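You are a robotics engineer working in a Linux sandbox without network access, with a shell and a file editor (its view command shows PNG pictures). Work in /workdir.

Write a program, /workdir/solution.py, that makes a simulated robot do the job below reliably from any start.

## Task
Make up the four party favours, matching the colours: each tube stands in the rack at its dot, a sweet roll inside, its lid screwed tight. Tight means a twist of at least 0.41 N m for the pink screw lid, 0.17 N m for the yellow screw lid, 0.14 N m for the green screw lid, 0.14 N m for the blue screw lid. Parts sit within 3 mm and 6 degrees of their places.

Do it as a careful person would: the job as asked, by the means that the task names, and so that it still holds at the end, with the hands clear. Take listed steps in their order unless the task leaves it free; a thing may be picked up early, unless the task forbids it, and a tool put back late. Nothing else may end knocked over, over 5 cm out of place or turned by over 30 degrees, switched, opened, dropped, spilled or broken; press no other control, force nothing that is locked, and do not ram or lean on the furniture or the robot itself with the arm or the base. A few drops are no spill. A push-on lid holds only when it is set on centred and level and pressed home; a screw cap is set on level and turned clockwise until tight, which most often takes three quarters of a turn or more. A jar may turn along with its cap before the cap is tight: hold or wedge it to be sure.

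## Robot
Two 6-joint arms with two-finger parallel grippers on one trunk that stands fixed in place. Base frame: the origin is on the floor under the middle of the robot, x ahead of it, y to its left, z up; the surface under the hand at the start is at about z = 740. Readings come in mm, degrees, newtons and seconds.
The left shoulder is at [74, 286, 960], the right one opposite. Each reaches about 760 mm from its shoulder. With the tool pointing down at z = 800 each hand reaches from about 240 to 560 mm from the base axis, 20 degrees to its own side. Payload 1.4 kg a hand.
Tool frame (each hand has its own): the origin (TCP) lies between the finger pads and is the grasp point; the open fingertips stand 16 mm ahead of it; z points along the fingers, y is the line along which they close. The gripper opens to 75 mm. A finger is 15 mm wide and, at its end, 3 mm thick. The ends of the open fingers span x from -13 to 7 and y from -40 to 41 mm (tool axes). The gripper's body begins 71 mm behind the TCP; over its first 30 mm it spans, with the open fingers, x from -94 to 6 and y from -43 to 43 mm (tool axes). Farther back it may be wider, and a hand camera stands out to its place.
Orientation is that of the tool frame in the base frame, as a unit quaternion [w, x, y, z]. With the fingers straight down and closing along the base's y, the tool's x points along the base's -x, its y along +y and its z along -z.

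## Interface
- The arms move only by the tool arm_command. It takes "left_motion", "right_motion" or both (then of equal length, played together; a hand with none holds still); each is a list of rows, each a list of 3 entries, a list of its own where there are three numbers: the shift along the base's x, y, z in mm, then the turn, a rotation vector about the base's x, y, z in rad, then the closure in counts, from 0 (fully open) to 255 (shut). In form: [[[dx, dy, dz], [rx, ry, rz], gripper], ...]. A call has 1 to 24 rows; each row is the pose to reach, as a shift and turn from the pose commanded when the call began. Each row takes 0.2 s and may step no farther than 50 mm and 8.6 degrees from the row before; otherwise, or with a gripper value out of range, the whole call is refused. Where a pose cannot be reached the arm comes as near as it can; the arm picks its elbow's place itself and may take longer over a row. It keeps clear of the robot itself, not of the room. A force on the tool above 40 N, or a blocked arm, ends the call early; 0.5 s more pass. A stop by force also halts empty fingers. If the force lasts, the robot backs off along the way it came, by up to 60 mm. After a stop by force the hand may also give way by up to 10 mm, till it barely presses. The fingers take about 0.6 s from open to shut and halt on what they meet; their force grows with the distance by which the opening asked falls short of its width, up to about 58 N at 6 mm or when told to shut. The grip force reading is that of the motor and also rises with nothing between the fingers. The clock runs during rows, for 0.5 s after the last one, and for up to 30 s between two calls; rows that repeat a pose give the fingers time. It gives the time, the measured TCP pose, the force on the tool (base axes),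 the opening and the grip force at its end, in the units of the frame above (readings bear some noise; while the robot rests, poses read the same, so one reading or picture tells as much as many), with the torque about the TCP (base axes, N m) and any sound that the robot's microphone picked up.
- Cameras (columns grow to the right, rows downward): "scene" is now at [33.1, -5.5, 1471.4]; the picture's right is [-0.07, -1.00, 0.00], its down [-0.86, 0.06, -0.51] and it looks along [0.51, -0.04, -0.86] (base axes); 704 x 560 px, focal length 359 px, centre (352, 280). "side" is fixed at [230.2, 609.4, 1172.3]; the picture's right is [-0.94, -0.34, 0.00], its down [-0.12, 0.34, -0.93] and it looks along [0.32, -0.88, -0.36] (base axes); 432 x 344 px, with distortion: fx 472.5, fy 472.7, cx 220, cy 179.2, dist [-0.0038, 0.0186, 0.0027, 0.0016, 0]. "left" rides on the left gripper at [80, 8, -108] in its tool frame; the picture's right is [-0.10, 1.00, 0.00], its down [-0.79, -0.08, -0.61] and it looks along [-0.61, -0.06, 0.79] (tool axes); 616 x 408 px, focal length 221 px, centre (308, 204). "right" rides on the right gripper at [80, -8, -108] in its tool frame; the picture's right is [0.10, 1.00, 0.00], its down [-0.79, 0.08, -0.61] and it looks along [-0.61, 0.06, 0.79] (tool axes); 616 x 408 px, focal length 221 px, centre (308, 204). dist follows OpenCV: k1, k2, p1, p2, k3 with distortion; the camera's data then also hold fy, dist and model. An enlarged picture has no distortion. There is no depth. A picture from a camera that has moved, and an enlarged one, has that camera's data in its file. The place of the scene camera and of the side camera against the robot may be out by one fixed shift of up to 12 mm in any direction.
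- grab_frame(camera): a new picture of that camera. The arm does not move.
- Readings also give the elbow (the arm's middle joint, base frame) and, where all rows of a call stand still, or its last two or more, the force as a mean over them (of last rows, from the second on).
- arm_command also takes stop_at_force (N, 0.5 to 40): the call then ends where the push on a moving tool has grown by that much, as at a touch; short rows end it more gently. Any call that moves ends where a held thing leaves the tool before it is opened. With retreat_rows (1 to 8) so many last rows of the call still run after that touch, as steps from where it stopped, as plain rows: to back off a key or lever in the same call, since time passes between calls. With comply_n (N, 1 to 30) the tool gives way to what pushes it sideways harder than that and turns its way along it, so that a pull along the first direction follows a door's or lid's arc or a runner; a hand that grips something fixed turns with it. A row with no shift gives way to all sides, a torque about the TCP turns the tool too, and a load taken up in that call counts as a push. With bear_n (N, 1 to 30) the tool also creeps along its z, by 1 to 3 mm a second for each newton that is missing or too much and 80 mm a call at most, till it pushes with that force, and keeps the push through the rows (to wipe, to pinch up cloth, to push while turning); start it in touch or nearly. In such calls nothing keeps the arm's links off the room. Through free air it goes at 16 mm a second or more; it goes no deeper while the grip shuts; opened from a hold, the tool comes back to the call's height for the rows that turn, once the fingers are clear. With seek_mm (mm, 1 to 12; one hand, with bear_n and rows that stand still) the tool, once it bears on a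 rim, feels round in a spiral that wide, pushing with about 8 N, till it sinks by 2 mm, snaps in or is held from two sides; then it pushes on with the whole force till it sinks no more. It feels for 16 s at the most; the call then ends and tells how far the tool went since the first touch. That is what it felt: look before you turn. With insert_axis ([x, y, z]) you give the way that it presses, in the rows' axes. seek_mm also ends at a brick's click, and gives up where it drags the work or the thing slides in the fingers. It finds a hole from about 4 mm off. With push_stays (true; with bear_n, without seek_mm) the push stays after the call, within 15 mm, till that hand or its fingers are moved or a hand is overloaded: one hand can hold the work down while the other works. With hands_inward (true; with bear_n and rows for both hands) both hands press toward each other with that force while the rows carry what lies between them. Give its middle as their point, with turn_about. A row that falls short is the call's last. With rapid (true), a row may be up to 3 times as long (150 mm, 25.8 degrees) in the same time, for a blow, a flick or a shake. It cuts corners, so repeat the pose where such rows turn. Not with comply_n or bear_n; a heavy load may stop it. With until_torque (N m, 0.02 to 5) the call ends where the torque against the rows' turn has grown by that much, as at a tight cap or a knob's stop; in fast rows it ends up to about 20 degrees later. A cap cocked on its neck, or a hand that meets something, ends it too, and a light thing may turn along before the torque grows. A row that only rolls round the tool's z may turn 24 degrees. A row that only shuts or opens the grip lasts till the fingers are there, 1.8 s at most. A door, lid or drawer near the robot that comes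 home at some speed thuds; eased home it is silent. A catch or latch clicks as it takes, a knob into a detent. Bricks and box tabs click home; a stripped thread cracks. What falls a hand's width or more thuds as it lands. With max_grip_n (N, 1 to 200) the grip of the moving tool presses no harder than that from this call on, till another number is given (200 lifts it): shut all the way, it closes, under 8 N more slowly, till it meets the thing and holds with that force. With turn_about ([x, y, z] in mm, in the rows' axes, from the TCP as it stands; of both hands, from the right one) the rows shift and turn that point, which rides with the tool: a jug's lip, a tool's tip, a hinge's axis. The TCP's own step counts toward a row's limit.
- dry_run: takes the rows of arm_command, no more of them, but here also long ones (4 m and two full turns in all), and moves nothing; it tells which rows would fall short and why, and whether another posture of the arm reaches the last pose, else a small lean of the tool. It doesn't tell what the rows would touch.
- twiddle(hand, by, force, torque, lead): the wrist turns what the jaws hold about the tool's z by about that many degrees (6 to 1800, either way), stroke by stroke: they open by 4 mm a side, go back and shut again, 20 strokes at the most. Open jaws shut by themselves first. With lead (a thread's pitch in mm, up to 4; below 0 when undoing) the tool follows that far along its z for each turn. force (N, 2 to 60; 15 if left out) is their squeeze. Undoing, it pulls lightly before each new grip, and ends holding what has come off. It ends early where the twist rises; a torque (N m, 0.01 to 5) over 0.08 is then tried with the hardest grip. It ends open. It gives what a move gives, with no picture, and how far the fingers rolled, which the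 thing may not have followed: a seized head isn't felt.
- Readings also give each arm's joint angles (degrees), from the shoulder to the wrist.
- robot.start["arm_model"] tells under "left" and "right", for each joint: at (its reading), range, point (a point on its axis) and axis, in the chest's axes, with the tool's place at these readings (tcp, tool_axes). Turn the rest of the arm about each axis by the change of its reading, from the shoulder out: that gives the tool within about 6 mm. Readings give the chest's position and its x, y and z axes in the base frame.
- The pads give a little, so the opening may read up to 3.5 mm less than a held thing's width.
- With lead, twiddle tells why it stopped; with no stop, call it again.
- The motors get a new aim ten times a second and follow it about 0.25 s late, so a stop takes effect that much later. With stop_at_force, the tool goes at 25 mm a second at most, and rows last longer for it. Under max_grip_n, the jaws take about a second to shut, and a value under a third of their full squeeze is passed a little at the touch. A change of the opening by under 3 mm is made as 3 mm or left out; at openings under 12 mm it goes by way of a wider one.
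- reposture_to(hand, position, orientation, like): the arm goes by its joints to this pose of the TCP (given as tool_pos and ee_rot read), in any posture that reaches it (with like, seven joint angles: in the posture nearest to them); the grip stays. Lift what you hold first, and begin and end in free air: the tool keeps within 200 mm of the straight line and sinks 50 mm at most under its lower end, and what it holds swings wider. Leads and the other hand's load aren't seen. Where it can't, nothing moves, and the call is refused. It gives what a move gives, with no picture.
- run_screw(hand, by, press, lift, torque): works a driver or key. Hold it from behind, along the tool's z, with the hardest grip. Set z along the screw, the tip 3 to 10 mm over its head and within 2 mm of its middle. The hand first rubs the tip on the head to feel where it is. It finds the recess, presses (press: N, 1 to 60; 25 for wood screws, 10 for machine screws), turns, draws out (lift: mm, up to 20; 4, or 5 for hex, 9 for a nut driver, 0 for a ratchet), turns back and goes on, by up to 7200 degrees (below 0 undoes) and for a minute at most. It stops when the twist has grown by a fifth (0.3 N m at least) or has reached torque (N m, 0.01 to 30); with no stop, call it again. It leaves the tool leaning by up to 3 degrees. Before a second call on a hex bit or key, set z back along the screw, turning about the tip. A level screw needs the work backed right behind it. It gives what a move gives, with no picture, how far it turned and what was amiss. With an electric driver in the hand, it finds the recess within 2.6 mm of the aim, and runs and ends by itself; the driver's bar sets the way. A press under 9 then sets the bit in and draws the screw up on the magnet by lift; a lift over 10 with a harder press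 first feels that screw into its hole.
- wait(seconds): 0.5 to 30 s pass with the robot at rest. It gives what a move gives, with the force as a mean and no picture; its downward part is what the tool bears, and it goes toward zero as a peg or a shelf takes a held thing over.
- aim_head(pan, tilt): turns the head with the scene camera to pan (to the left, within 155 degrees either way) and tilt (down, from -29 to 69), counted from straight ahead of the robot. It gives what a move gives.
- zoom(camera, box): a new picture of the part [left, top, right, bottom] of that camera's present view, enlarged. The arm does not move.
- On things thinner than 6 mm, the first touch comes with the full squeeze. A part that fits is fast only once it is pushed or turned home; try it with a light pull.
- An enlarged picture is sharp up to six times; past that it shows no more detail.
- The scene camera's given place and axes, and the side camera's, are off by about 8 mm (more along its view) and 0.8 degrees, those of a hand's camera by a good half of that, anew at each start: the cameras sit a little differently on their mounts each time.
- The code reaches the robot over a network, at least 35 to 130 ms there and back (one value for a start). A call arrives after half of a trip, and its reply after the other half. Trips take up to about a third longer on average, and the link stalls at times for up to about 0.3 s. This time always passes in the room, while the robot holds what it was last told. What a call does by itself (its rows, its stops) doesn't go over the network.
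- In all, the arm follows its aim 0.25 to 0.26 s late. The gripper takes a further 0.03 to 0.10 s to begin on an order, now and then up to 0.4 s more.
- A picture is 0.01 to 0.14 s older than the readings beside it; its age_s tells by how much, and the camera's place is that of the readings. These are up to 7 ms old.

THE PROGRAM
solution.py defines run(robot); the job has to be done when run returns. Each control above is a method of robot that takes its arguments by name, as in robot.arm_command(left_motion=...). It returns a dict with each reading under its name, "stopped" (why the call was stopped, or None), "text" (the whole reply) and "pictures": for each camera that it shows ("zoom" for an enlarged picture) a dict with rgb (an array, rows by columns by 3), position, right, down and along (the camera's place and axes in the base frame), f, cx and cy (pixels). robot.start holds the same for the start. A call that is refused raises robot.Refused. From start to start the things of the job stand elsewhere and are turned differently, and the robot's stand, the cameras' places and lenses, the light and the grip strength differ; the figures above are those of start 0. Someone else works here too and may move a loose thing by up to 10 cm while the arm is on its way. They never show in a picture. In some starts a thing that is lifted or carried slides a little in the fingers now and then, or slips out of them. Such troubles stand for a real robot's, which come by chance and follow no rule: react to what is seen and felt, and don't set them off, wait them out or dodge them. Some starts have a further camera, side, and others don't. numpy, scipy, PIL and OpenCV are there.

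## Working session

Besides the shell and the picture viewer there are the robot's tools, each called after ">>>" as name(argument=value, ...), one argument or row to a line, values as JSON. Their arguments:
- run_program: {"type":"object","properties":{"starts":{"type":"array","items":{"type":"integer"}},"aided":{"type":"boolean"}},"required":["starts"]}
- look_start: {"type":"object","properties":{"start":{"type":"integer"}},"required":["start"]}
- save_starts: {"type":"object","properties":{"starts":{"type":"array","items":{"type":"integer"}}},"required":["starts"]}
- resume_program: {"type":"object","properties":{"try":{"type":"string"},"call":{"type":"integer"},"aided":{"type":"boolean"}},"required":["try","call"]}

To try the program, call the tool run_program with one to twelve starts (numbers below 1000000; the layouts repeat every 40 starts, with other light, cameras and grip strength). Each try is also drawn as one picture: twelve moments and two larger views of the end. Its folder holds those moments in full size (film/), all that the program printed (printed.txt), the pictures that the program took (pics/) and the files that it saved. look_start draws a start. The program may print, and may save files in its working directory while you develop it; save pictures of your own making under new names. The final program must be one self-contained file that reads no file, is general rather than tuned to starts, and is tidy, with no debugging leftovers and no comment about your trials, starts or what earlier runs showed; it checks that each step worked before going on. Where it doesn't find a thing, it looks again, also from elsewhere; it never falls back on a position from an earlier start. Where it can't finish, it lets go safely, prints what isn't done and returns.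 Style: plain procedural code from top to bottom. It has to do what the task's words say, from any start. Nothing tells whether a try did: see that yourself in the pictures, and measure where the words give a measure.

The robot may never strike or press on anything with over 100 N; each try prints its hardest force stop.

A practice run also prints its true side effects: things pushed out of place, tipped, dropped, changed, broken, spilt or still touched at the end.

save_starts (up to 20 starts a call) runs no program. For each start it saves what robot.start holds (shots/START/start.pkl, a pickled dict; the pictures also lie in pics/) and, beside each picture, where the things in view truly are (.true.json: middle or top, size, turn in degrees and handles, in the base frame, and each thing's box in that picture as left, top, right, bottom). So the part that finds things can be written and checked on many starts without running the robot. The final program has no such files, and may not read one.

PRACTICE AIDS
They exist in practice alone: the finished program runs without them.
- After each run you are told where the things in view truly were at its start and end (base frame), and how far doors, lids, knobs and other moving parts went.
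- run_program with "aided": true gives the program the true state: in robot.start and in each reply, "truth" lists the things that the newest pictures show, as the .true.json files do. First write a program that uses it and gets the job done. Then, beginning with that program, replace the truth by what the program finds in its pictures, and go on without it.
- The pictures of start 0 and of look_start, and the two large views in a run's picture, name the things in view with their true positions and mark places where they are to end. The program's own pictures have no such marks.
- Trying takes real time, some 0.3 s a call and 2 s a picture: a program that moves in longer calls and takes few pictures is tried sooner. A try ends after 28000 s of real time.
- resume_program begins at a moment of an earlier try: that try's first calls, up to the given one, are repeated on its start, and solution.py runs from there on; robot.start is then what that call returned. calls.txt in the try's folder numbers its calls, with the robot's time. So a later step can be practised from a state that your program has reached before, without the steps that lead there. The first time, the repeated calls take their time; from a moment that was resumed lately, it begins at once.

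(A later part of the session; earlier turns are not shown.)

```bash
cd /workdir; cat src/p4_plan.py
```

```text
# ---------------------------------------------------------------- planning grasps and paths

FOREIGN_HEIGHT = 75.0
ROOMY = 8.0
# Tilts of the tool against a thing's axis, each with its cost, by whether the thing stands before and after.
TILTS = {(True, True): [(tilt, 0.1 * abs(tilt) + 0.8 * max(tilt - 50, 0))
                        for tilt in (0, 10, 20, 30, 40, 45, 50, 54, 58, 65, -10, -20, -30)],
         (False, True): [(65, 0), (58, 0), (72, 1), (50, 2), (-50, 6), (-40, 7)],
         (False, False): [(90, 0), (-90, 1), (110, 2), (-70, 3), (130, 4), (-50, 5)]}
# Beyond these tilts the hand's camera no longer shows the target under the load.
MOST_TILT = {'roll': 30, 'lid': 50, 'capped': 65}
OTHER = {'left': 'right', 'right': 'left'}
NO_PLAN = {'worth': -1e9, 'room': -1.0}
CENTRE = np.array([380.0, 0.0, TABLE])
FAILED_GRASPS = []


def box_points(low, high):
    return list(itertools.product(*(np.linspace(a, b, int((b - a) / 14) + 2) for a, b in zip(low, high))))


def hand_points(gap):
    """Points on the fingers, body, wrist and camera, in the tool frame."""
    points = []
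    for z, side in itertools.product((16, 8, 0, -10, -20, -30, -40, -52, -62), (-1, 1)):
        back = np.interp(z, [-52, -40, -20, 0, 16], [-90, -57, -35, -17, -6])
        thick = np.interp(z, [-57, -40, -20, 0, 16], [29, 20, 12, 6, 3])
        points += [(x, side * (gap / 2 + y), z) for x in np.linspace(back, 8, int((8 - back) / 12) + 2) for y in (0, thick)]
    points += box_points((-94, -43, -71), (8, 43, -71)) + box_points((74, -20, -127), (98, 20, -103))
    points += [(x, 0, -85 - x / 4) for x in range(8, 80, 12)] + box_points((5, -45, -200), (15, 45, -140))
    return np.array(points)


def opening(kind, skew=0.0):
    return min(2 * BULK[kind][0] + (16 if kind == 'lid' else 18) + 0.5 * abs(skew), 75)


def name(thing):
    return f"{thing['colour']} {thing['kind']}"


def clearance(world, points, *ignored):
    """The least distance from the points to anything that stands on the table."""
    least = np.hypot(map_value(world['foreign'], points), np.maximum(points[:, 2] - TABLE - FOREIGN_HEIGHT, 0)).min()
    for thing in all_things(world):
        if name(thing) not in [name(other) for other in ignored if other]:
            half, (radius, height) = (RACK_HALF, (0, RACK_TOP)) if thing['kind'] == 'rack' else (0, BULK[thing['kind']])
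            local = np.abs((points - point_on(thing, height / 2)) @ thing['frame'])
            aside = np.maximum(np.hypot(*np.maximum(local[:, :2] - half, 0).T) - radius, 0)
            least = min(least, np.hypot(aside, np.maximum(local[:, 2] - height / 2, 0)).min())
    return least


def grasp_point(thing, R):
    """Where the tool goes to pinch the thing; at a low thing it stays back so that the fingertips clear its base."""
    p = point_on(thing, GRIP[thing['kind']][0]) - R @ PINCH
    tips = p + np.array(list(itertools.product((-6, 8), (0,), (16,)))) @ R.T
    return p + UP * max(0.0, body_points(thing)[:, 2].min() + 3.5 - tips[:, 2].min())


def socket(target, colour):
    """The middle of the opening that takes a thing of this colour, and its axis."""
    if target['kind'] == 'rack':
        return hole(target, colour) + (RACK_TOP - HOLE_FLOOR) * target['frame'][:, 2], target['frame'][:, 2]
    return point_on(target, BULK['tube'][1]), target['frame'][:, 2]


def hover(tilt):
    """How high over its target a load is first held; lower at a steep tilt, so that the target stays in view."""
    return np.interp(tilt, [45, 58], [30, 16])


def best_grasp(world, hand, thing, tilt, target=None, skews=(0,)):
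    """The best way to grip the thing at this tilt, on the table or in a target: its worth, clearance and tool axes.

    A lying thing may be taken askew: the closing fingers turn it into line."""
    best, focus, rise = (-1e9, -1.0, None), middle(thing), 55.0
    if target:
        mouth = socket(target, thing['colour'])[0]
        focus, rise = mouth if target['kind'] == 'rack' else middle(target), mouth[2] + hover(tilt) - thing['foot'][2]
    ways = itertools.product(range(0, 360, 12), [0]) if upright(thing) else itertools.product([180 * (tilt < 0)], skews)
    for yaw, skew in ways:
        R = turn(UP, skew) @ thing['frame'] @ attitude(yaw, tilt)
        p = grasp_point(thing, R)
        if reachable(hand, p, R, 10) and reachable(hand, p + rise * UP, R, 10):
            points = hand_points(opening(thing['kind'], skew))
            placed = p + points @ R.T
            if placed[points[:, 2] < -15, 2].min() > TABLE + 12:
                room = clearance(world, placed, thing, target)
                view = clearance(world, np.linspace(p + R @ CAMERA, focus, 12), thing, target)
                q = joints(hand, p, R)
                failures = sum(failed == name(thing) and np.trace(axes.T @ R) > 2.8 for failed, axes in FAILED_GRASPS)
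                worth = (min(room, 18) - 0.6 * max(20 - view, 0) - 0.03 * abs(q[5]) - 0.04 * abs(q[4] - 90)
                         - 0.1 * abs(skew) - 4 * failures)
                best = max(best, (worth, room, R), key=lambda grasp: grasp[0])
    return best


def plan_transfer(world, thing, there, target=None):
    """The hand and the tool's axes at both ends for putting the thing there, with the least clearance."""
    best = NO_PLAN
    ways = [thing, end_for_end(thing)] if thing['kind'] == 'roll' and not upright(thing) else [thing]
    for hand, way, (tilt, cost) in itertools.product(SIDE, ways, TILTS[upright(thing), upright(there)]):
        if 18 - cost > best['worth'] and (not target or 0 <= tilt <= MOST_TILT[thing['kind']]):
            start = best_grasp(world, hand, way, tilt, skews=(0, -15, 15, -30, 30, -45, 45))
            end = best_grasp(world, hand, there, tilt, target) if start[1] >= 0 else start
            worth = min(start[0], end[0]) - cost
            if end[1] >= 0 and worth > best['worth']:
                best = {'worth': worth, 'room': min(start[1], end[1]), 'hand': hand, 'thing': way, 'there': there,
                        'target': target, 'tilt': tilt, 'start': start[2], 'end': end[2]}
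    return best


def stroke_yaws(hand, foot):
    """The yaws between which a hand above this place screws a lid down."""
    ahead = heading(foot - shoulder(hand))
    return ahead + 88, ahead - 88


def screwing_hand(world, tube):
    """The hand that can best turn a lid on this tube from straight above, if any can; once it is on, less room will do."""
    points = hand_points(opening('capped'))
    spare, room = (0, 3) if tube['kind'] == 'capped' else (4, ROOMY)
    for hand in sorted(SIDE, key=lambda hand: np.linalg.norm(tube['foot'] - shoulder(hand))):
        p = tube['foot'] + (GRIP['capped'][0] + PINCH[2]) * UP
        axes = [attitude(yaw, 0) for yaw in np.linspace(*stroke_yaws(hand, p), 9)]
        if (all(reachable(hand, p + 50 * UP, R, spare) for R in axes)
                and clearance(world, np.vstack([p + points @ R.T for R in axes]), tube) > room):
            return hand
    return None


def free_spots(world, thing, near):
    """Places where the thing could stand, the roomiest and nearest to a point first."""
    spots = []
    for x, y in itertools.product(*(np.arange(low, high, 15.0) for low, high in AREA.T)):
        foot = np.array([x, y, TABLE])
        edge = map_value(world['room'], foot)
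        if edge > 36 and x < world['rack']['foot'][0]:
            room = min(clearance(world, foot[None] + 10 * UP, thing), edge + 10)
            if room > 36:
                spots.append((min(room, 70) - 0.06 * np.linalg.norm(foot - near), foot))
    return [foot for _, foot in sorted(spots, key=lambda spot: -spot[0])]


def resting_poses(world, thing, place, standing):
    """The ways in which the thing can stand, or else lie, at a place."""
    kind, colour = thing['kind'], thing['colour']
    poses = [thing_at(kind, colour, place)] if standing else [lying(kind, colour, yaw, place) for yaw in range(0, 360, 30)]
    return [there for there in poses if clearance(world, body_points(there), thing) > 4]


def changed(world, there):
    """The world as it would be with one thing put elsewhere."""
    colour = there['colour']
    return {**world, 'parts': {**world['parts'], colour: {**world['parts'][colour], there['kind']: there}}}


def plan_move_aside(world, thing, suits, standing=True, spacing=0):
    """A transfer of the thing to a free spot where it suits; spots that don't suit rule out those within the spacing."""
    best, barred = NO_PLAN, [(thing['foot'], 40 * upright(thing))]
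    for place in free_spots(world, thing, CENTRE):
        if all(np.linalg.norm(place - other) >= radius for other, radius in barred):
            poses = [there for there in resting_poses(world, thing, place, standing) if suits(changed(world, there), there)]
            best = max([best] + [plan_transfer(world, thing, there) for there in poses], key=lambda plan: plan['worth'])
            if poses or spacing:
                barred.append((place, max(spacing, 40)))
            if best['room'] >= ROOMY or len(barred) > 7:
                break
    return best


def plan_stand_up(world, thing):
    """Stand a fallen thing up; if it lies badly for that, first lay it where it can be done."""
    def liftable(world, there):
        return any(best_grasp(world, hand, there, 65)[1] > ROOMY for hand in SIDE)

    def suits(world, there):
        return there['kind'] in ('roll', 'lid') or screwing_hand(world, there)

    plan = plan_move_aside(world, thing, suits)
    if plan['room'] < 4:
        plan = max(plan, plan_move_aside(world, thing, liftable, False), key=lambda plan: plan['room'])
    return plan


def plan_meeting(world, hand, favour):
    """Where the other hand can hold the lifted favour from the side, and the yaws left to this hand there."""
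    other, points = OTHER[hand], hand_points(60)
    best = None
    for dx, dy, z in itertools.product(range(-120, 121, 30), range(-180, 181, 30), range(855, 950, 15)):
        foot = np.array([favour['foot'][0] + dx, favour['foot'][1] + dy, z])
        cost = z + 0.15 * math.hypot(dx, dy) - 1.5 * min(map_value(world['room'], foot), 80)
        if best and cost >= best['cost']:
            continue
        ahead = heading(foot - shoulder(other))
        R = attitude(ahead, 86)
        path = [foot + HOLD_HEIGHT * UP - back * R[:, 2] for back in (0, 35, 70)]
        if not all(reachable(other, p, R, 15) for p in path):
            continue
        p = foot + (GRIP['capped'][0] + PINCH[2]) * UP
        yaws = [yaw for yaw in ahead + np.arange(60, -61, -10) if reachable(hand, p + 10 * UP, attitude(yaw, 0), 10)]
        if len(yaws) > 7 and clearance(world, np.vstack([p + points @ R.T for p in path]), favour) > 25:
            best = {'cost': cost, 'foot': foot, 'side': R, 'yaws': (yaws[0], yaws[-1])}
    return best


def sweep(hand, start, end, shares):
    """Poses between two poses, going round the shoulder; the tool's lean is kept apart from its yaw."""
    ends = []
    for p, R in (start, end):
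        d = p - shoulder(hand)
        quaternion = Rotation.from_matrix(R @ DOWN).as_quat()
        yaw = math.degrees(2 * math.atan2(quaternion[2], quaternion[3]))
        lean = Rotation.from_matrix(turn(UP, -yaw) @ R @ DOWN).as_rotvec()
        ends.append(np.array([math.hypot(d[0], d[1]), heading(d), d[2], (yaw - heading(d) + 180) % 360 - 180, *lean]))
    poses = []
    for share in shares:
        radius, azimuth, z, twist, *lean = ends[0] + share * (ends[1] - ends[0])
        poses.append((shoulder(hand) + turn(UP, azimuth) @ [radius, 0, z],
                      turn(UP, azimuth + twist) @ Rotation.from_rotvec(lean).as_matrix() @ DOWN))
    return poses


def drawn_in(hand, p, R):
    """The pose, drawn in and leant outward as far as the arm needs to reach it."""
    inward = unit((shoulder(hand) - p) * [1, 1, 0])
    poses = ((p + back * inward, turn(np.cross(UP, inward), back / 5) @ R) for back in range(0, 160, 5))
    return next((pose for pose in poses if reachable(hand, *pose, 3)), (p, R))


def raised(hand, pose, z):
    p, R = pose
    return drawn_in(hand, np.array([p[0], p[1], z]), R) if z > p[2] else pose


def plan_path(world, hand, start, end, points, *ignored):
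    """Waypoints up, across and down, as low as leaves good clearance for the points that ride with the tool."""
    def room(pose):
        placed = pose[0] + points @ pose[1].T
        return min(clearance(world, placed, *ignored), placed[:, 2].min() - TABLE + 5)

    ends = [(pose[0], room(pose)) for pose in (start, end)]
    best = (-1e9, [end])
    for z in np.arange(min(start[0][2], end[0][2]), 1041, 20):
        tops = raised(hand, start, z), raised(hand, end, z)
        detours = [drawn_in(hand, *pose) for pose in sweep(hand, *tops, (0.25, 0.5, 0.75)) if not reachable(hand, *pose)]
        way = [start, tops[0], *detours, tops[1], end]
        margin = 0.0
        for a, b in zip(way, way[1:]):
            steps = int(np.linalg.norm(b[0] - a[0]) / 20 + Rotation.from_matrix(b[1] @ a[1].T).magnitude() * 6) + 2
            for p, R in sweep(hand, a, b, np.linspace(0, 1, steps)[1:]):
                needed = min([25] + [gap - 3 + 0.4 * np.linalg.norm((p - at)[:2]) for at, gap in ends])
                margin = min(margin, room((p, R)) - needed - 5 * (not reachable(hand, p, R)))
        if margin > best[0]:
            best = (margin, way[1:])
        if margin >= 0:
            break
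    return best[1]
```

```bash
cd /workdir; cat src/p5_motion.py
```

```text
# ---------------------------------------------------------------- moving and looking

NOW = {}
HANDS = {}
SIGHTINGS = []


def reading(hand):
    w, x, y, z = NOW[hand + '_ee_rot']
    return np.array(NOW[hand + '_tool_pos'], float), Rotation.from_quat([x, y, z, w]).as_matrix()


def tool(hand):
    return on_map(hand, *reading(hand))


def gap(hand):
    return NOW[hand + '_finger_gap']


def require(condition, trouble):
    """Break off the present step unless the condition holds."""
    if not condition:
        raise RuntimeError(trouble)


def play(robot, hand, poses, **options):
    """Send poses as rows. They count from where the hand has got to, which takes out the sag of the arm."""
    (p0, R0), *aims = (as_read(hand, *pose) for pose in [tool(hand), *poses])
    rows = [[(p - p0).tolist(), Rotation.from_matrix(R @ R0.T).as_rotvec().tolist(), HANDS[hand]['closure']] for p, R in aims]
    NOW.update(robot.arm_command(**{hand + '_motion': rows}, **options))
    for holder, state in HANDS.items():
        if state['load'] and gap(holder) < state['width'] - 6:
            state['load'] = None
            require(False, 'it slipped out of the fingers')
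    return NOW['stopped']


def try_move(robot, hand, p, R, step=42, **options):
    """Go to a pose, easing in and out; returns why the arm stopped short, if it did."""
    for _ in range(6):
        start = tool(hand)
        poses = sweep(hand, start, (p, R), np.linspace(0, 1, 9))
        length = sum(max(np.linalg.norm(b[0] - a[0]) / step, np.degrees(Rotation.from_matrix(b[1] @ a[1].T).magnitude()) / 7.2)
                     for a, b in zip(poses, poses[1:]))
        count = int(length * math.pi / 2) + 1
        shares = 0.5 - 0.5 * np.cos(np.linspace(0, math.pi, min(count, 22) + 1)[1:])
        poses = sweep(hand, start, (p, R), shares * min(1.0, 22 / count))
        stopped = play(robot, hand, poses + poses[-1:], **options)
        if stopped or count <= 22:
            return stopped
    return None


def move(robot, hand, p, R, within=None, **options):
    """Go to a pose, and correct what the arm's friction leaves till it is within so many mm."""
    for _ in range(3 if within else 1):
        stopped = try_move(robot, hand, p, R, **options)
        require(not stopped, f'the {hand} hand was stopped: {stopped}')
        if within and np.linalg.norm(tool(hand)[0] - p) < within:
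            break
    require(not within or np.linalg.norm(tool(hand)[0] - p) < within + 5, f'the {hand} hand fell short')


def edge_to(robot, hand, p, R):
    """Go to a pose nearby, always arriving from above and from the same side so as to take up the play in the gears."""
    aside = 5 * unit(np.cross(UP, p - shoulder(hand))) + 8 * UP
    if np.linalg.norm(tool(hand)[0] - p) > 12 or not np.allclose(R, tool(hand)[1], atol=0.05):
        move(robot, hand, p + aside, R, step=12)
    stopped = play(robot, hand, [(p + share * aside, R) for share in (1, 1, 0.66, 0.33, 0, 0)])
    require(not stopped, f'the {hand} hand was stopped: {stopped}')


def shift_by(robot, hand, offset, **options):
    p, R = tool(hand)
    move(robot, hand, p + offset, R, **options)


def set_gap(robot, hand, width):
    HANDS[hand].update(closure=int(round(255 * (1 - min(width, 75) / 75))), load=None)
    play(robot, hand, [tool(hand)] * 2)


def squeeze(robot, hand, thing, force, width):
    """Shut the fingers on a thing, check its width and note how it lies in the hand."""
    HANDS[hand].update(closure=255, width=width)
    play(robot, hand, [tool(hand)] * 3, max_grip_n=force)
    require(abs(gap(hand) + 1 - width) < 4, 'the grip has the wrong width')
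    p, R = tool(hand)
    axis = thing['frame'][:, 2]
    spin = onto(axis, unit(axis - (axis @ R[:, 1]) * R[:, 1]))
    take(hand, {**thing, 'foot': p + spin @ (thing['foot'] - p), 'frame': spin @ thing['frame']})


def take(hand, thing):
    p, R = tool(hand)
    HANDS[hand]['load'] = {**thing, 'foot': R.T @ (thing['foot'] - p), 'frame': R.T @ thing['frame']}


def held(hand):
    """The hand's load where it is now."""
    p, R = tool(hand)
    load = HANDS[hand]['load']
    return {**load, 'foot': p + R @ load['foot'], 'frame': R @ load['frame']}


def pose_to_stand(hand, foot, axis, R):
    """The tool pose, with axes near R, at which the hand's load stands at foot along axis."""
    load = HANDS[hand]['load']
    R = onto(R @ load['frame'][:, 2], axis) @ R
    return foot - R @ load['foot'], R


def travel(robot, world, hand, p, R, *ignored):
    """Go to a pose over whatever stands in the way."""
    load = HANDS[hand]['load']
    points = np.vstack([hand_points(gap(hand))] + ([body_points(load)] if load else []))
    for waypoint in plan_path(world, hand, tool(hand), (p, R), points, *ignored):
        if np.linalg.norm(waypoint[0] - tool(hand)[0]) > 4 or not np.allclose(waypoint[1], tool(hand)[1], atol=0.03):
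            move(robot, hand, *waypoint, step=28 if load else 42)


def park(robot, world, hand):
    """Take a hand out of the scene camera's view."""
    p, R = on_map(hand, np.array([250.0, 430.0 * SIDE[hand], 1020.0]), attitude(0, 10))
    if np.linalg.norm(tool(hand)[0] - p) > 30:
        if world:
            travel(robot, world, hand, p, R)
        else:
            move(robot, hand, p, R)


def zoom(robot, camera, box):
    picture = robot.zoom(camera=camera, box=[float(side) for side in box])['pictures']['zoom']
    return {key: picture[key] if key == 'rgb' else np.array(picture[key], float)
            for key in ('rgb', 'position', 'right', 'down', 'along', 'f', 'cx', 'cy')}


def look(robot, hand, points, margin):
    """A picture from a hand's camera, enlarged to show the points with a margin in mm."""
    lens = robot.start['pictures'][hand]
    place = mounted(hand, *tool(hand), HANDS[hand]['mount'])
    view = {**lens, **place}
    size = np.array(lens['rgb'].shape[1::-1], float)
    pixels = np.clip(project(view, points), 0, size)
    scale = pixels_per_mm(view, np.mean(points, 0))
    extent = np.ptp(pixels, axis=0) + 2 * margin * scale
    half = size / 2 * np.clip(max(*(extent / size), scale / 4.5), 1 / 6, 1)
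    centre = np.clip((pixels.min(0) + pixels.max(0)) / 2, half, size - half)
    return develop({**zoom(robot, hand, [*(centre - half), *(centre + half)]), **place})


def hide_others(cam, thing, *ignored):
    """The picture without the mapped things that may stand in front of this one."""
    def depth(other):
        return (middle(other) - cam['position']) @ unit(middle(thing) - cam['position'])

    names = [name(other) for other in (thing, *ignored)]
    return hide(cam, *(body_points(other) for other in NOW['loose'] if name(other) not in names
                       and (middle(other) - cam['position']) @ cam['along'] > 20
                       and (thing['kind'] == 'rack' or depth(other) < depth(thing))))


def locate(cam, thing, within, lean):
    """The thing as a hand's camera shows it, within so many mm and degrees of where it is expected."""
    best, doubts = (thing, 0.0), (within / 5, 1 + within / 10, lean)
    template = {**thing, 'kind': 'tube'} if thing['kind'] == 'filled' else thing
    for place, match in [*itertools.islice(spots(cam, template, within), 3), spot(cam, template, 0)]:
        seen = {**thing, 'foot': place['foot']}
        for _ in range(2):
            if match > 0.2 and best[1] < 0.8:
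                seen, quality = fit(recolour(cam, seen), thing, doubts, middle(seen) - middle(thing))
                quality -= 0.02 * (((middle(seen) - middle(thing)) / np.array(doubts)[[0, 0, 1]]) ** 2).sum()
                best = max(best, (seen, quality), key=lambda result: result[1])
    locate.last, locate.q = best
    require(best[1] > 0.4, f"the {name(thing)} isn't where it was")
    return best[0]


def see(robot, hand, thing, within, lean=1.0):
    return locate(hide_others(look(robot, hand, body_points(thing), within + 6), thing), thing, within, lean)


def learn(hand, mapped, seen):
    """Reckon the arms' errors anew with this sighting of a mapped thing; returns it as it then appears."""
    p, R = tool(hand)
    axis = seen['frame'][:, 2]
    effects = error_effects(hand, *reading(hand), middle(seen) - p)
    effects[3:] = np.cross(effects[3:].T, axis).T
    miss = np.append(middle(mapped) - middle(seen), mapped['frame'][:, 2] - axis)
    lean = 5 if not upright(mapped) else 1.5 if mapped['kind'] in ('lid', 'roll', 'rack') else 0.5
    noise = np.array([3.5, 3.5, 2, *np.radians([lean] * 3)])
    SIGHTINGS.append((effects / noise[:, None], (miss + effects @ ERRORS) / noise))
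    A, b = (np.array(column) for column in zip(*SIGHTINGS))
    for _ in range(10):
        weighted = A / (1 + ((b - A @ ERRORS) ** 2).sum(1) / 15)[:, None, None]
        ERRORS[:] = np.linalg.solve(np.vstack(weighted).T @ np.vstack(A) + np.diag(ERROR_SIZES ** -2.0),
                                    np.vstack(weighted).T @ b.ravel())
    q, S = tool(hand)
    return {**seen, 'foot': q + S @ R.T @ (seen['foot'] - p), 'frame': S @ R.T @ seen['frame']}


def in_plain_view(hand, thing):
    """Whether the thing lies ahead of the hand's camera and not behind a finger."""
    p, R = tool(hand)
    sight, points = unit((middle(thing) - p) @ R - CAMERA), hand_points(gap(hand))
    fingers = points[points[:, 2] > -75] - CAMERA
    return angle_between(sight, unit([-0.5, 0, 1])) < 32 and np.linalg.norm(np.cross(fingers, sight), axis=1).min() > 12


def learn_arm(robot, hand):
    """Sight the nearest mapped things from some high poses, so as to know the arm's errors before it works."""
    side = SIDE[hand]
    for x, y, z, yaw, tilt in ((280, 160, 980, -30, 10), (350, 40, 950, -10, 10), (430, 130, 960, -45, 30)):
        p = np.array([x, y * side, z], float)
        move(robot, hand, *on_map(hand, p, attitude(yaw * side, tilt)))
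        ahead = [thing for thing in NOW['loose'] if in_plain_view(hand, thing)]
        for thing in sorted(ahead, key=lambda thing: (thing['kind'] != 'tube', np.linalg.norm(middle(thing) - p)))[:3]:
            with contextlib.suppress(RuntimeError):
                learn(hand, thing, see(robot, hand, thing, 80, 5))
    park(robot, None, hand)


def calibrate(robot, hand):
    """Measure how the hand's camera sits, against its own fingers over the pale table."""
    side, results = SIDE[hand], []
    set_gap(robot, hand, 75)
    for y, yaw, tilt in ((230, -50, 0), (200, -20, 0), (230, -30, 45)):
        move(robot, hand, np.array([270.0, y * side, 980.0]), attitude(yaw * side, tilt))
        results.append(fit_mount(hand, develop(zoom(robot, hand, [178, 110, 438, 282])), gap(hand)))
        if results[-1][1] > 0.65:
            break
    HANDS[hand]['mount'] = max(results, key=lambda result: result[1])[0]


def scene_picture(robot, columns):
    """The table as one large picture, joined from enlarged parts of the scene camera's view."""
    lens = NOW['scene']
    corners = [[x, y, z] for x, z in ((AREA[0, 0] + 20, TABLE), (AREA[1, 0] - 20, TABLE + 90)) for y in AREA[:, 1] * 0.92]
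    size = np.array(lens['rgb'].shape[1::-1], float)
    pixels = np.clip(project(lens, corners), 0, size)
    low, extent = pixels.min(0), np.ptp(pixels, axis=0)
    rows = columns - 1
    tile = size * max(extent[0] / columns / size[0], extent[1] / rows / size[1]) * (1.02 if rows > 1 else 1)
    cam = None
    for y, x in itertools.product(np.linspace(0, extent[1] - tile[1], rows), np.linspace(0, extent[0] - tile[0], columns)):
        corner = np.clip(low + [x, y], 0, size - tile)
        part = zoom(robot, 'scene', [*corner, *(corner + tile)])
        cam = cam or {**part, 'rgb': np.zeros((*(extent * size / tile)[::-1].astype(int), 3), np.uint8)}
        warp = np.array([[1, 0, cam['cx'] - part['cx']], [0, 1, cam['cy'] - part['cy']]])
        cv2.warpAffine(part['rgb'], warp, cam['rgb'].shape[1::-1], cam['rgb'], borderMode=cv2.BORDER_TRANSPARENT)
    return develop(cam)


def view_from_hand(robot, world, hand):
    """A picture of the table from a raised hand."""
    p = np.array([270.0, 150.0 * SIDE[hand], 1000.0])
    move(robot, hand, *on_map(hand, p, attitude(0, 0)))
    cam = look(robot, hand, [p + [200, 0, -250]], 1000)
    park(robot, world, hand)
    return cam


def survey(robot, old, tight, troubled):
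    """Map the table with the hands out of the way; what isn't plain is sought closer up, then from the hands."""
    for hand in SIDE:
        park(robot, old, hand)
    rack, parts, scene = old and old['rack'], {colour: {} for colour in COLOURS}, None
    for columns, hand in ((2, None), (3, None), (0, 'right'), (0, 'left')):
        cam = view_from_hand(robot, old, hand) if hand else scene_picture(robot, columns)
        scene = scene or cam
        if not (rack and hand):
            rack = find_rack(cam, rack)
            cam['position'] = cam['position'] + (rack['camera_shift'] if rack else 0)
        for colour in COLOURS:
            if rack and least_trust(parts[colour]) < 0.4:
                fallen = troubled or old and not all(upright(thing) for thing in old['parts'][colour].values())
                found = find_parts(cam, colour, rack, STAGES[2:] if colour in tight else STAGES, fallen)
                parts[colour] = max(parts[colour], found, key=least_trust)
        if min(least_trust(found) for found in parts.values()) >= (0.3 if columns > 2 else 0.4):
            break
    require(rack, "the rack isn't to be seen")
    world = {'rack': rack, 'parts': parts}
    world['foreign'], world['room'] = map_table(scene, all_things(world))
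    NOW['loose'] = all_things(world)[1:]
    return world
```

```bash
cd /workdir; cat src/p6_job.py
```

```text
# ---------------------------------------------------------------- the steps of the job

def first_sight(hand, mapped, seen):
    """Learn from the first sighting of a mapped thing; the step's plan holds only if it hasn't been moved."""
    seen = learn(hand, mapped, seen)
    require(np.linalg.norm(middle(seen) - middle(mapped)) < 22, f"the {name(mapped)} isn't where the map has it")
    return seen


def over(thing, R, clear):
    """The grasp pose, raised till the fingertips are so far above the thing."""
    p = grasp_point(thing, R)
    tips = p[2] + min((R @ [x, 0, 16])[2] for x in (-6, 8))
    return p + UP * (body_points(thing)[:, 2].max() + clear - tips), R


def approach(robot, world, hand, thing, R):
    """Bring the open hand just above a mapped thing; returns it as seen, and the tool's axes set true to it."""
    set_gap(robot, hand, opening(thing['kind'], 90 - angle_between(thing['frame'][:, 2], R[:, 1])))
    travel(robot, world, hand, *over(thing, R, 30))
    seen = first_sight(hand, thing, see(robot, hand, thing, 40, 2))
    R = onto(thing['frame'][:, 2], seen['frame'][:, 2]) @ R
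    move(robot, hand, *over(seen, R, 8))
    return seen, R


def close_in(robot, hand, thing, R, force):
    """From just above a thing, make sure that it keeps still, come down round it and grip it."""
    for _ in range(4):
        before, thing = thing, see(robot, hand, thing, 20)
        R = onto(before['frame'][:, 2], thing['frame'][:, 2]) @ R
        if np.linalg.norm(over(thing, R, 8)[0] - tool(hand)[0]) > 4:
            move(robot, hand, *over(thing, R, 8))
        if np.linalg.norm(middle(thing) - middle(before)) < 6:
            move(robot, hand, grasp_point(thing, R), R, 1.8, stop_at_force=20)
            HANDS[hand]['origin'] = None
            squeeze(robot, hand, thing, force, 2 * BULK[thing['kind']][0])
            return thing
    require(False, f'the {name(thing)} is moving')


def check_load(robot, hand):
    """See how the load hangs; where the picture doesn't tell, the fingers still feel that it is there."""
    with contextlib.suppress(RuntimeError):
        take(hand, see(robot, hand, held(hand), 14, 4))


def lift(robot, hand, mapped, height):
    HANDS[hand]['origin'] = mapped
    shift_by(robot, hand, height * UP, step=15)
    check_load(robot, hand)


def check_tube_follows(robot, hand, standing):
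    """After lifting a favour by a lid that may be loose: if the tube still stands there, only the lid is held."""
    try:
        see(robot, hand, {**standing, 'kind': 'filled'}, 8)
    except RuntimeError:
        return
    favour = held(hand)
    take(hand, {**favour, 'kind': 'lid', 'foot': point_on(favour, favour['lid'])})
    HANDS[hand]['origin'] = {**standing, 'kind': 'lid'}
    require(False, 'the lid has come off')


def let_go(robot, hand):
    """Open the fingers and draw them up off the load."""
    thing = held(hand)
    set_gap(robot, hand, opening(thing['kind']) - 4)
    R = tool(hand)[1]
    shift_by(robot, hand, UP * (over(thing, R, 25)[0] - grasp_point(thing, R))[2], step=20)
    return thing


def lower_till_touch(robot, hand, depth):
    """Go down till the load bears on something, at most so far."""
    p, R = tool(hand)
    for _ in range(6):
        stopped = try_move(robot, hand, p - depth * UP, R, 5, stop_at_force=6)
        before = tool(hand)[0][2]
        try_move(robot, hand, tool(hand)[0] - 4 * UP, R, 2)
        if before - tool(hand)[0][2] < 2:
            try_move(robot, hand, tool(hand)[0] + 3 * UP, R, 2)
            return
        if not stopped:
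            break
    require(False, 'nothing bears the load')


def set_on_table(robot, world, hand, there, R):
    """Carry the load to a free spot and leave it there."""
    foot, axis = there['foot'], there['frame'][:, 2]
    travel(robot, world, hand, *pose_to_stand(hand, foot + 30 * UP, axis, R), there)
    check_load(robot, hand)
    move(robot, hand, *pose_to_stand(hand, foot + 18 * UP, axis, R), 5)
    lower_till_touch(robot, hand, 45)
    let_go(robot, hand)


def put_down(robot, world, hand):
    """Put a lifted load back, or on the nearest free spot that the hand can reach as it holds it."""
    origin, load = HANDS[hand]['origin'], held(hand)
    axis = HANDS[hand]['load']['frame'][:, 2]
    tilt = math.degrees(math.atan2(-axis[0], -axis[2]))
    shift_by(robot, hand, UP * np.clip(TABLE + 110 - load['foot'][2], 0, 35), step=15)
    for place in [origin['foot'] * [1, 1, 0] + TABLE * UP] + free_spots(world, origin, load['foot']):
        for there in resting_poses(world, origin, place, -55 < tilt < 78):
            _, room, R = best_grasp(world, hand, there, tilt)
            if room > 2:
                return set_on_table(robot, world, hand, there, R)
    lower_till_touch(robot, hand, 200)
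    let_go(robot, hand)


def sight_both(robot, hand, target, within=12):
    """Measure the load and its target in one picture; returns the target."""
    load = held(hand)
    mouth, axis = socket(target, load['colour'])
    around = mouth + np.array([[-50, -70, 0], [50, 70, 0]]) if target['kind'] == 'rack' else body_points(target)
    cam = look(robot, hand, np.vstack([body_points(load), around]), within * (4 if target['kind'] == 'rack' else 1))
    if load['kind'] != 'roll' or (load['foot'] - mouth) @ axis > -15:
        with contextlib.suppress(RuntimeError):
            take(hand, locate(cam, load, 14, 4))
        cam = hide(cam, body_points(held(hand)))
    return locate(hide_others(cam, target, load), target, within, within / 15)


def offset_from(hand, target):
    """Where the load's foot is from the target's opening, in the target's axes."""
    return (held(hand)['foot'] - socket(target, HANDS[hand]['load']['colour'])[0]) @ target['frame']


def line_up(robot, hand, target, R, height, tolerance, nudge=0.0):
    """Bring the load's foot to a height over the target's opening till the camera shows it centred.

    A miss is corrected only in part, as the arm tends to overshoot."""
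    miss = np.zeros(3)
    for attempt in range(7):
        mouth, axis = socket(target, HANDS[hand]['load']['colour'])
        aim = height * axis + nudge * unit(np.cross(R[:, 1], axis))
        edge_to(robot, hand, *pose_to_stand(hand, mouth + aim + 0.3 * target['frame'] @ miss, axis, R))
        target = sight_both(robot, hand, target)
        miss = offset_from(hand, target) - aim @ target['frame']
        if math.hypot(*miss[:2]) < tolerance + 0.15 * attempt and abs(miss[2]) < 3.5:
            return target
    require(False, f"the load won't line up with the {target['kind']}")


def bring_over(robot, world, plan):
    """Carry the load over its target, sight that and come nearer."""
    hand, target = plan['hand'], plan['target']
    mouth = socket(target, plan['thing']['colour'])[0]
    travel(robot, world, hand, *pose_to_stand(hand, mouth + hover(plan['tilt']) * UP, UP, plan['end']), plan['thing'])
    seen = first_sight(hand, target, sight_both(robot, hand, target, 30))
    return line_up(robot, hand, seen, plan['end'], 12, 4.0)


def sink(robot, hand, target, depth):
    """Lower the load's foot so far past the target's opening; returns the target, and whether the load went freely."""
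    p, R = tool(hand)
    goal = p - (offset_from(hand, target)[2] + depth) * target['frame'][:, 2]
    move(robot, hand, goal, R, step=4)
    with contextlib.suppress(RuntimeError):
        target = sight_both(robot, hand, target)
    load, miss = held(hand), offset_from(hand, target) + [0, 0, depth]
    return target, (max(miss[2], (tool(hand)[0] - goal)[2]) < 4.5 and math.hypot(*miss[:2]) < (3 if load['kind'] == 'lid' else 5)
                    and angle_between(load['frame'][:, 2], target['frame'][:, 2]) < 6)


def engage(robot, hand, target, R, tolerance, depths):
    """Sink the load on or into its target by stages; where it catches on the rim, lift it and try beside that."""
    for nudge in (0, 1.0, -1.0, 0, 2.0, -2.0):
        target = line_up(robot, hand, target, R, 4.5, tolerance, nudge)
        for depth in depths:
            target, free = sink(robot, hand, target, depth)
            if not free:
                break
        else:
            return target
        shift_by(robot, hand, (10 - offset_from(hand, target)[2]) * UP, step=10)
        target = sight_both(robot, hand, target)
    require(False, f"the load catches on the {target['kind']}")


def put_roll_in(robot, hand, tube, R):
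    """Lower the roll into the middle of the tube till the fingertips are just above the rim."""
    tube = engage(robot, hand, tube, R, 1.2, [8])
    load = HANDS[hand]['load']
    tips = min((np.array([x, 0, 16]) - load['foot']) @ load['frame'][:, 2] for x in (-6, 8))
    for depth in (tips - 8, tips - 4, tips - 4, tips - 4):
        shift_by(robot, hand, -tube['frame'] @ (offset_from(hand, tube) + [0, 0, depth]), step=8)
        tube = sight_both(robot, hand, tube)
        miss = offset_from(hand, tube) + [0, 0, tips - 4]
        if math.hypot(*miss[:2]) < 1.0 and miss[2] < 2.5:
            break
    require(offset_from(hand, tube)[2] < -30, "the roll won't go in")


def transfer(robot, world, plan):
    """Pick a thing up and put it where the plan says."""
    hand, thing = plan['hand'], plan['thing']
    seen = close_in(robot, hand, *approach(robot, world, hand, thing, plan['start']), GRIP[thing['kind']][1])
    lift(robot, hand, thing, 22)
    if plan.get('loose'):
        check_tube_follows(robot, hand, seen)
    if plan['target'] is None:
        set_on_table(robot, world, hand, plan['there'], plan['end'])
        return
    target = bring_over(robot, world, plan)
    if thing['kind'] == 'roll':
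        put_roll_in(robot, hand, target, plan['end'])
    else:
        depths = (7, BULK['tube'][1] - LID_REST) if thing['kind'] == 'lid' else (11, RACK_TOP - HOLE_FLOOR)
        engage(robot, hand, target, plan['end'], 0.6, depths)
    let_go(robot, hand)


def screw_down(robot, world, hand, favour):
    """Run the lid down its thread while pressing the tube on the table, then lift the favour by it."""
    first, last = stroke_yaws(hand, favour['foot'])
    seen, R = approach(robot, world, hand, favour, attitude(first, 0))
    for stroke in range(7):
        seen = close_in(robot, hand, seen, R, GRIP['capped'][1])
        if seen['lid'] < LID_SEAT + (0.9 if stroke < 3 else 2) or stroke == 6:
            break
        p, R = tool(hand)
        angles = np.linspace(0, first - last, 20)
        press = max(7, 13 * (np.linalg.norm((p - shoulder(hand))[:2]) / 442) ** 1.5)
        stopped = play(robot, hand, [(p - press / 2 * UP, R)] + [(p - press * UP, turn(R[:, 2], angle) @ R) for angle in angles]
                       + [(p - share * press * UP, turn(R[:, 2], angles[-1]) @ R) for share in (0.5, 0.1, 0.1)])
        require(not stopped, f'the lid would not turn: {stopped}')
        set_gap(robot, hand, opening('capped'))
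        move(robot, hand, over(seen, R, 14)[0], tool(hand)[1])
        move(robot, hand, *over(seen, R, 8))
    lift(robot, hand, favour, 32)
    if seen['lid'] > LID_SEAT + 2:
        check_tube_follows(robot, hand, seen)


def twist_on(hand):
    """The twist between the two hands."""
    return (NOW[hand + '_wrist_torque'][2] - NOW[OTHER[hand] + '_wrist_torque'][2]) / 2


def hold_from_side(robot, hand, favour, R):
    """Grip the foot of a favour that hangs in the other hand."""
    set_gap(robot, hand, 62)
    p = point_on(favour, HOLD_HEIGHT)
    inner = p - 230 * unit(R[:, 2] * [1, 1, 0])
    move(robot, hand, np.array([inner[0], inner[1], 1000.0]), attitude(heading(R[:, 2]), 35))
    HANDS[hand]['beside'] = True
    move(robot, hand, p - 70 * R[:, 2], R)
    for back, within in ((32, 45), (2, 12)):
        favour = see(robot, hand, favour, within, within / 12)
        true = onto(UP, favour['frame'][:, 2]) @ R
        move(robot, hand, point_on(favour, HOLD_HEIGHT) - back * true[:, 2], true, 1.5, step=15)
    squeeze(robot, hand, favour, 200, 2 * BULK['tube'][0])


def tighten(robot, hand, colour, span):
    """Turn the lid against the other hand, stroke by stroke, till the twist shows that it is tight."""
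    R_first, straining = tool(hand)[1], 0
    for _ in range(8):
        favour = held(hand)
        squeeze(robot, hand, favour, 200, 2 * BULK['lid'][0])
        p, R = tool(hand)
        for _ in range(60):
            turned = np.degrees(Rotation.from_matrix(tool(hand)[1] @ R.T).as_rotvec() @ R[:, 2])
            if turned > span - 6:
                break
            step = 3 if twist_on(hand) > 0.1 else 7
            play(robot, hand, [(p, turn(R[:, 2], turned + angle) @ R) for angle in (step / 2, step, step)])
            straining += twist_on(hand) > TIGHT[colour] + 0.05
            if twist_on(hand) > TIGHT[colour] + 0.19 or straining > 14:
                return
        set_gap(robot, hand, opening('capped') - 4)
        move(robot, hand, p, R_first)
        favour = see(robot, hand, favour, 16, 3)
        R = onto(-R_first[:, 2], favour['frame'][:, 2]) @ R_first
        move(robot, hand, grasp_point(favour, R), R, 1.5)
        take(hand, favour)
    require(False, "the lid won't get tight")


def release_side(robot, hand):
    """Open the hand that holds from the side and draw it back."""
    set_gap(robot, hand, 62)
    p, R = tool(hand)
    move(robot, hand, p - 70 * R[:, 2], R)
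    HANDS[hand]['beside'] = False
    inner = p - 230 * unit(R[:, 2] * [1, 1, 0])
    move(robot, hand, np.array([inner[0], inner[1], 1000.0]), attitude(heading(R[:, 2]), 35))
    park(robot, None, hand)


def close_favour(robot, world, hand, favour, tight):
    """Screw a resting lid down, tighten it in the air and stand the favour back."""
    meeting = plan_meeting(world, hand, favour)
    require(meeting, 'there is no room for both hands')
    screw_down(robot, world, hand, favour)
    first, last = meeting['yaws']
    travel(robot, world, hand, *pose_to_stand(hand, meeting['foot'], held(hand)['frame'][:, 2], attitude(first, 0)), favour)
    other = OTHER[hand]
    hold_from_side(robot, other, held(hand), meeting['side'])
    tighten(robot, hand, favour['colour'], first - last)
    tight.add(favour['colour'])
    release_side(robot, other)
    put_down(robot, world, hand)


def clear_hands(robot, world):
    """After a step has been broken off: put down what the hands hold and draw them clear."""
    for hand in SIDE:
        if HANDS[hand]['beside']:
            top = OTHER[hand]
            if HANDS[hand]['load'] and not HANDS[top]['load']:
                favour, HANDS[hand]['load'] = held(hand), None
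                squeeze(robot, top, favour, GRIP['capped'][1], 2 * BULK['lid'][0])
            release_side(robot, hand)
    for hand in SIDE:
        if HANDS[hand]['load'] and HANDS[hand]['origin']:
            put_down(robot, world, hand)
        elif tool(hand)[0][2] < 900 or HANDS[hand]['load']:
            if HANDS[hand]['closure'] == 255:
                set_gap(robot, hand, HANDS[hand]['width'] + 12)
            move(robot, hand, *raised(hand, tool(hand), tool(hand)[0][2] + 40), step=20)


# ---------------------------------------------------------------- choosing what to do

def next_step(world, colour, tight):
    """The next step for one colour, as a plan with its clearance."""
    parts, rack = world['parts'][colour], world['rack']
    for thing in parts.values():
        if not upright(thing):
            return plan_stand_up(world, thing)
    if colour in tight:
        return plan_transfer(world, parts['capped'], thing_at('capped', colour, hole(rack, colour)), rack)
    tube = parts.get('tube') or parts.get('filled') or parts['capped']
    hand = screwing_hand(world, tube)
    if not hand:
        return {**plan_move_aside(world, tube, screwing_hand), 'loose': 'capped' in parts}
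    if 'capped' in parts:
        return {'room': ROOMY, 'hand': hand, 'screw': tube}
    kind, height = ('roll', 30) if 'roll' in parts else ('lid', LID_REST)
    return plan_transfer(world, parts[kind], thing_at(kind, colour, point_on(tube, height)), tube)


def make_room(world, colour, tight):
    """A step that moves one of the colour's parts, or a neighbour, so that its next step has room."""
    def suits(world, there):
        plan = next_step(world, colour, tight)
        return plan['room'] >= ROOMY and ('screw' in plan or plan['target'] or name(plan['thing']) != name(there))

    def distance(thing):
        return min(np.linalg.norm(thing['foot'] - part['foot']) for part in world['parts'][colour].values())

    loose = [thing for owner, parts in world['parts'].items() for kind, thing in parts.items()
             if upright(thing) and kind != 'racked' and (kind != 'capped' or owner in tight)]
    for thing in sorted(loose, key=distance)[:7]:
        if thing['colour'] == colour or suits(changed(world, {**thing, 'foot': -UP}), thing):
            plan = plan_move_aside(world, thing, suits, spacing=70)
            if plan['room'] >= 5:
                return plan
    return NO_PLAN


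def choose_step(world, tight, efforts):
    """The step that has room, for the favour that is furthest on and has given the least trouble."""
    parts = world['parts']
    waiting = [colour for colour in COLOURS if parts[colour] and 'racked' not in parts[colour] and efforts[colour] < 24]
    best = NO_PLAN
    for planner in (next_step, make_room):
        for colour in sorted(waiting, key=lambda colour: (efforts[colour] // 8, len(parts[colour]))):
            best = max(best, {**planner(world, colour, tight), 'colour': colour}, key=lambda plan: plan['room'])
            if best['room'] >= (ROOMY if planner is next_step else 5):
                return best
        if best['room'] >= 5:
            break
    return best if best['room'] > 1 else None


def run(robot):
    NOW.update(robot.start)
    SIGHTINGS.clear()
    FAILED_GRASPS.clear()
    ERRORS[:] = 0
    for hand in SIDE:
        HANDS[hand] = {'closure': 0, 'load': None, 'width': 0, 'origin': None, 'beside': False, 'mount': np.zeros(6)}
    for hand in sorted(SIDE, key=lambda hand: abs(tool(hand)[0][1])):
        calibrate(robot, hand)
        park(robot, None, hand)
    NOW.update(robot.aim_head(pan=0, tilt=60))
    NOW['scene'] = robot.grab_frame(camera='scene')['pictures']['scene']

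    world, tight, efforts, troubled = None, set(), dict.fromkeys(COLOURS, 0), False
    for _ in range(70):
        plan = None
        try:
            clear_hands(robot, world)
            world, troubled = survey(robot, world, tight, troubled), False
            if not SIGHTINGS:
                for hand in SIDE:
                    learn_arm(robot, hand)
            plan = choose_step(world, tight, efforts)
            if not plan:
                break
            efforts[plan['colour']] += 1
            if 'screw' in plan:
                close_favour(robot, world, plan['hand'], plan['screw'], tight)
            else:
                transfer(robot, world, plan)
        except (RuntimeError, ValueError, cv2.error, robot.Refused) as trouble:
            print(f'{trouble}; looking again')
            troubled = True
            if plan and 'thing' in plan:
                FAILED_GRASPS.extend((name(plan['thing']), plan[end]) for end in ('start', 'end'))

    undone = [colour for colour in COLOURS if colour not in tight or 'racked' not in world['parts'][colour]]
    print('Not finished: ' + ', '.join(undone) if undone else 'All four favours are tight and stand in the rack.')
```

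```bash
cd /workdir; cat src/dbg.py; ls runs; df -h /workdir | tail -1
```

```text
# ================= development logging (not part of the final program)
import pickle as _pickle, time as _time, traceback as _tb
np.set_printoptions(precision=1, suppress=True, linewidth=250)
_D = {'n': 0, 'truth': {}, 'calls': 0, 'log': []}
_G = globals()
_NAMES = {'lid': 'screw lid', 'roll': 'sweet roll', 'tube': 'banded tube'}
def _wrap(name):
    def deco(f):
        orig = _G[name]
        _G[name] = lambda *a, **k: f(orig, *a, **k)
    return deco
class _Robot:
    def __init__(self, r): self._r = r; self.start = r.start; self.Refused = r.Refused
    def __getattr__(self, name):
        f = getattr(self._r, name)
        def g(**k):
            _D['calls'] += 1
            r = f(**k)
            for t in r.get('truth', []): _D['truth'][t['name']] = {**t, 'call': _D['calls']}
            return r
        return g
def _tell(colour):
    T = _D['truth']
    if T and colour in COLOURS:
        return ' | '.join('%s %s y%s t%s' % (k, [int(v) for v in T[colour + ' ' + n]['centre']], int(T[colour + ' ' + n]['yaw']), T[colour + ' ' + n]['tilt']) for k, n in _NAMES.items() if colour + ' ' + n in T and T[colour + ' ' + n]['call'] == _D['calls'])
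    return ''
@_wrap('play')
def _(orig, robot, hand, poses, **o):
    try:
        return orig(robot, hand, poses, **o)
    finally:
        p, R = tool(hand)
        print('  #%d %.1f %s n%d' % (_D['calls'], NOW['clock'], hand[0], len(poses)), p, 'err', p - poses[-1][0], '%.1f' % np.degrees(Rotation.from_matrix(R @ poses[-1][1].T).magnitude()), 'j6 %d' % NOW[hand + '_joint angles'][6], 'F', np.array(NOW[hand + '_wrist_force']), 'Tz', NOW[hand + '_wrist_torque'][2], NOW[OTHER[hand] + '_wrist_torque'][2], 'gap', gap(hand), NOW[hand + '_grasp_force'], o or '', NOW['stopped'] or '', *[l for l in NOW['text'].split('\n') if 'reach' in l or 'sound' in l or 'heard' in l or 'itself' in l])
@_wrap('locate')
def _(orig, cam, thing, within, lean):
    try: return orig(cam, thing, within, lean)
    finally:
        s, q = locate.last, locate.q
        print('    fit #%d %s %s q%.2f' % (_D['calls'], s['colour'], s['kind'], q), s['foot'], 'moved', middle(s) - middle(thing), 'lean', np.degrees(s['frame'][:2, 2]), 'lid %.1f' % s['lid'] if s['kind'] == 'capped' else '', _tell(s['colour']))
        _D['log'].append((_D['calls'], {k: cam[k] for k in ('position', 'right', 'down', 'along', 'f', 'cx', 'cy')}, thing, s, q, dict(_D['truth']), (within, lean)))
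@_wrap('learn')
def _(orig, hand, mapped, seen):
    r = orig(hand, mapped, seen); print('    learn', hand[0], name(mapped), middle(seen) - middle(mapped), '->', middle(r) - middle(mapped), np.degrees(r['frame'][:2, 2])); return r
@_wrap('sink')
def _(orig, *a):
    r = orig(*a); print('    sunk', a[3], 'free' if r[1] else 'CAUGHT'); return r
@_wrap('sight_both')
def _(orig, *a):
    r = orig(*a); print('    both:', (held(a[1])['foot'] - socket(r, held(a[1])['colour'])[0]) @ r['frame']); return r
@_wrap('survey')
def _(orig, *a):
    w = orig(*a)
    print('SURVEY #%d' % _D['calls'], 'rack', w['rack']['foot'][:2], *['%s:%s' % (c[0], ','.join('%s%s%s%.2f' % (k[:3], '' if upright(t) else '/%d' % heading(t['frame'][:, 2]), t['foot'][:2].astype(int), t['trust']) for k, t in w['parts'][c].items())) for c in COLOURS])
    for c in COLOURS:
        if _D['truth'] and (len(w['parts'][c]) < 3 and 'racked' not in w['parts'][c] or a[3]): print('   true', c, ' | '.join('%s %s y%s t%s' % (k, [int(v) for v in t['centre']], int(t['yaw']), t['tilt']) for k, n in _NAMES.items() for t in [_D['truth'].get(c + ' ' + n)] if t))
    return w
@_wrap('choose_step')
def _(orig, *a):
    p = orig(*a)
    if p: print('STEP', p['colour'], p['hand'], 'room %.0f' % p['room'], *(['screw'] if 'screw' in p else [p['thing']['kind'], '->', p['target'] and p['target']['kind'], p['there']['foot'], 'tilt %.0f' % angle_between(p['end'][:, 2], -UP)]))
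    return p
for _name in ('approach', 'close_in', 'lift', 'let_go', 'lower_till_touch', 'bring_over', 'line_up', 'sink', 'screw_down', 'hold_from_side', 'tighten', 'release_side', 'put_down', 'set_on_table'):
    def _say(orig, *a, _name=_name, **k):
        print(' >', _name); return orig(*a, **k)
    _wrap(_name)(_say)
@_wrap('require')
def _(orig, c, t):
    if not c: print('TROUBLE #%d' % _D['calls'], t)
    if not c and not any(f.name == 'learn_arm' for f in _tb.extract_stack()): _D.setdefault('troubles', []).append('#%d %s' % (_D['calls'], t))
    if len(_D.get('troubles', [])) > _D.get('most', 14): raise KeyboardInterrupt
    return orig(c, t)
_run = run
def run(robot):
    import sys, io, contextlib
    out = io.StringIO(); t0 = _time.time()
    try:
        with contextlib.redirect_stdout(out):
            try: _run(_Robot(robot))
            except KeyboardInterrupt: print('too many troubles')
            except Exception: print(_tb.format_exc())
    finally:
        open('log.txt', 'w').write(out.getvalue())
        print('errors', ERRORS[:6], ERRORS[15:21], ERRORS[30:]); _pickle.dump((_D['log'], HANDS, ERRORS), open('fits.pkl', 'wb'))
        print('troubles:', _D.get('troubles'), 'real %.0f s' % (_time.time() - t0)); print(*out.getvalue().strip().split('\n')[-1:])
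022_start41
022_start48
022_start49
022_start50
022_start51
022_start52
022_start53
022_start54
025_start50
025_start53
025_start54
025_start55
025_start56
025_start57
025_start58
025_start59
025_start60
025_start61
025_start67
025_start79
026_start62
026_start63
026_start64
026_start65
026_start66
026_start68
026_start69
026_start70
026_start71
026_start72
026_start73
026_start74
027_start70
/dev/vda        252G  5.3G   76G   7% /
```

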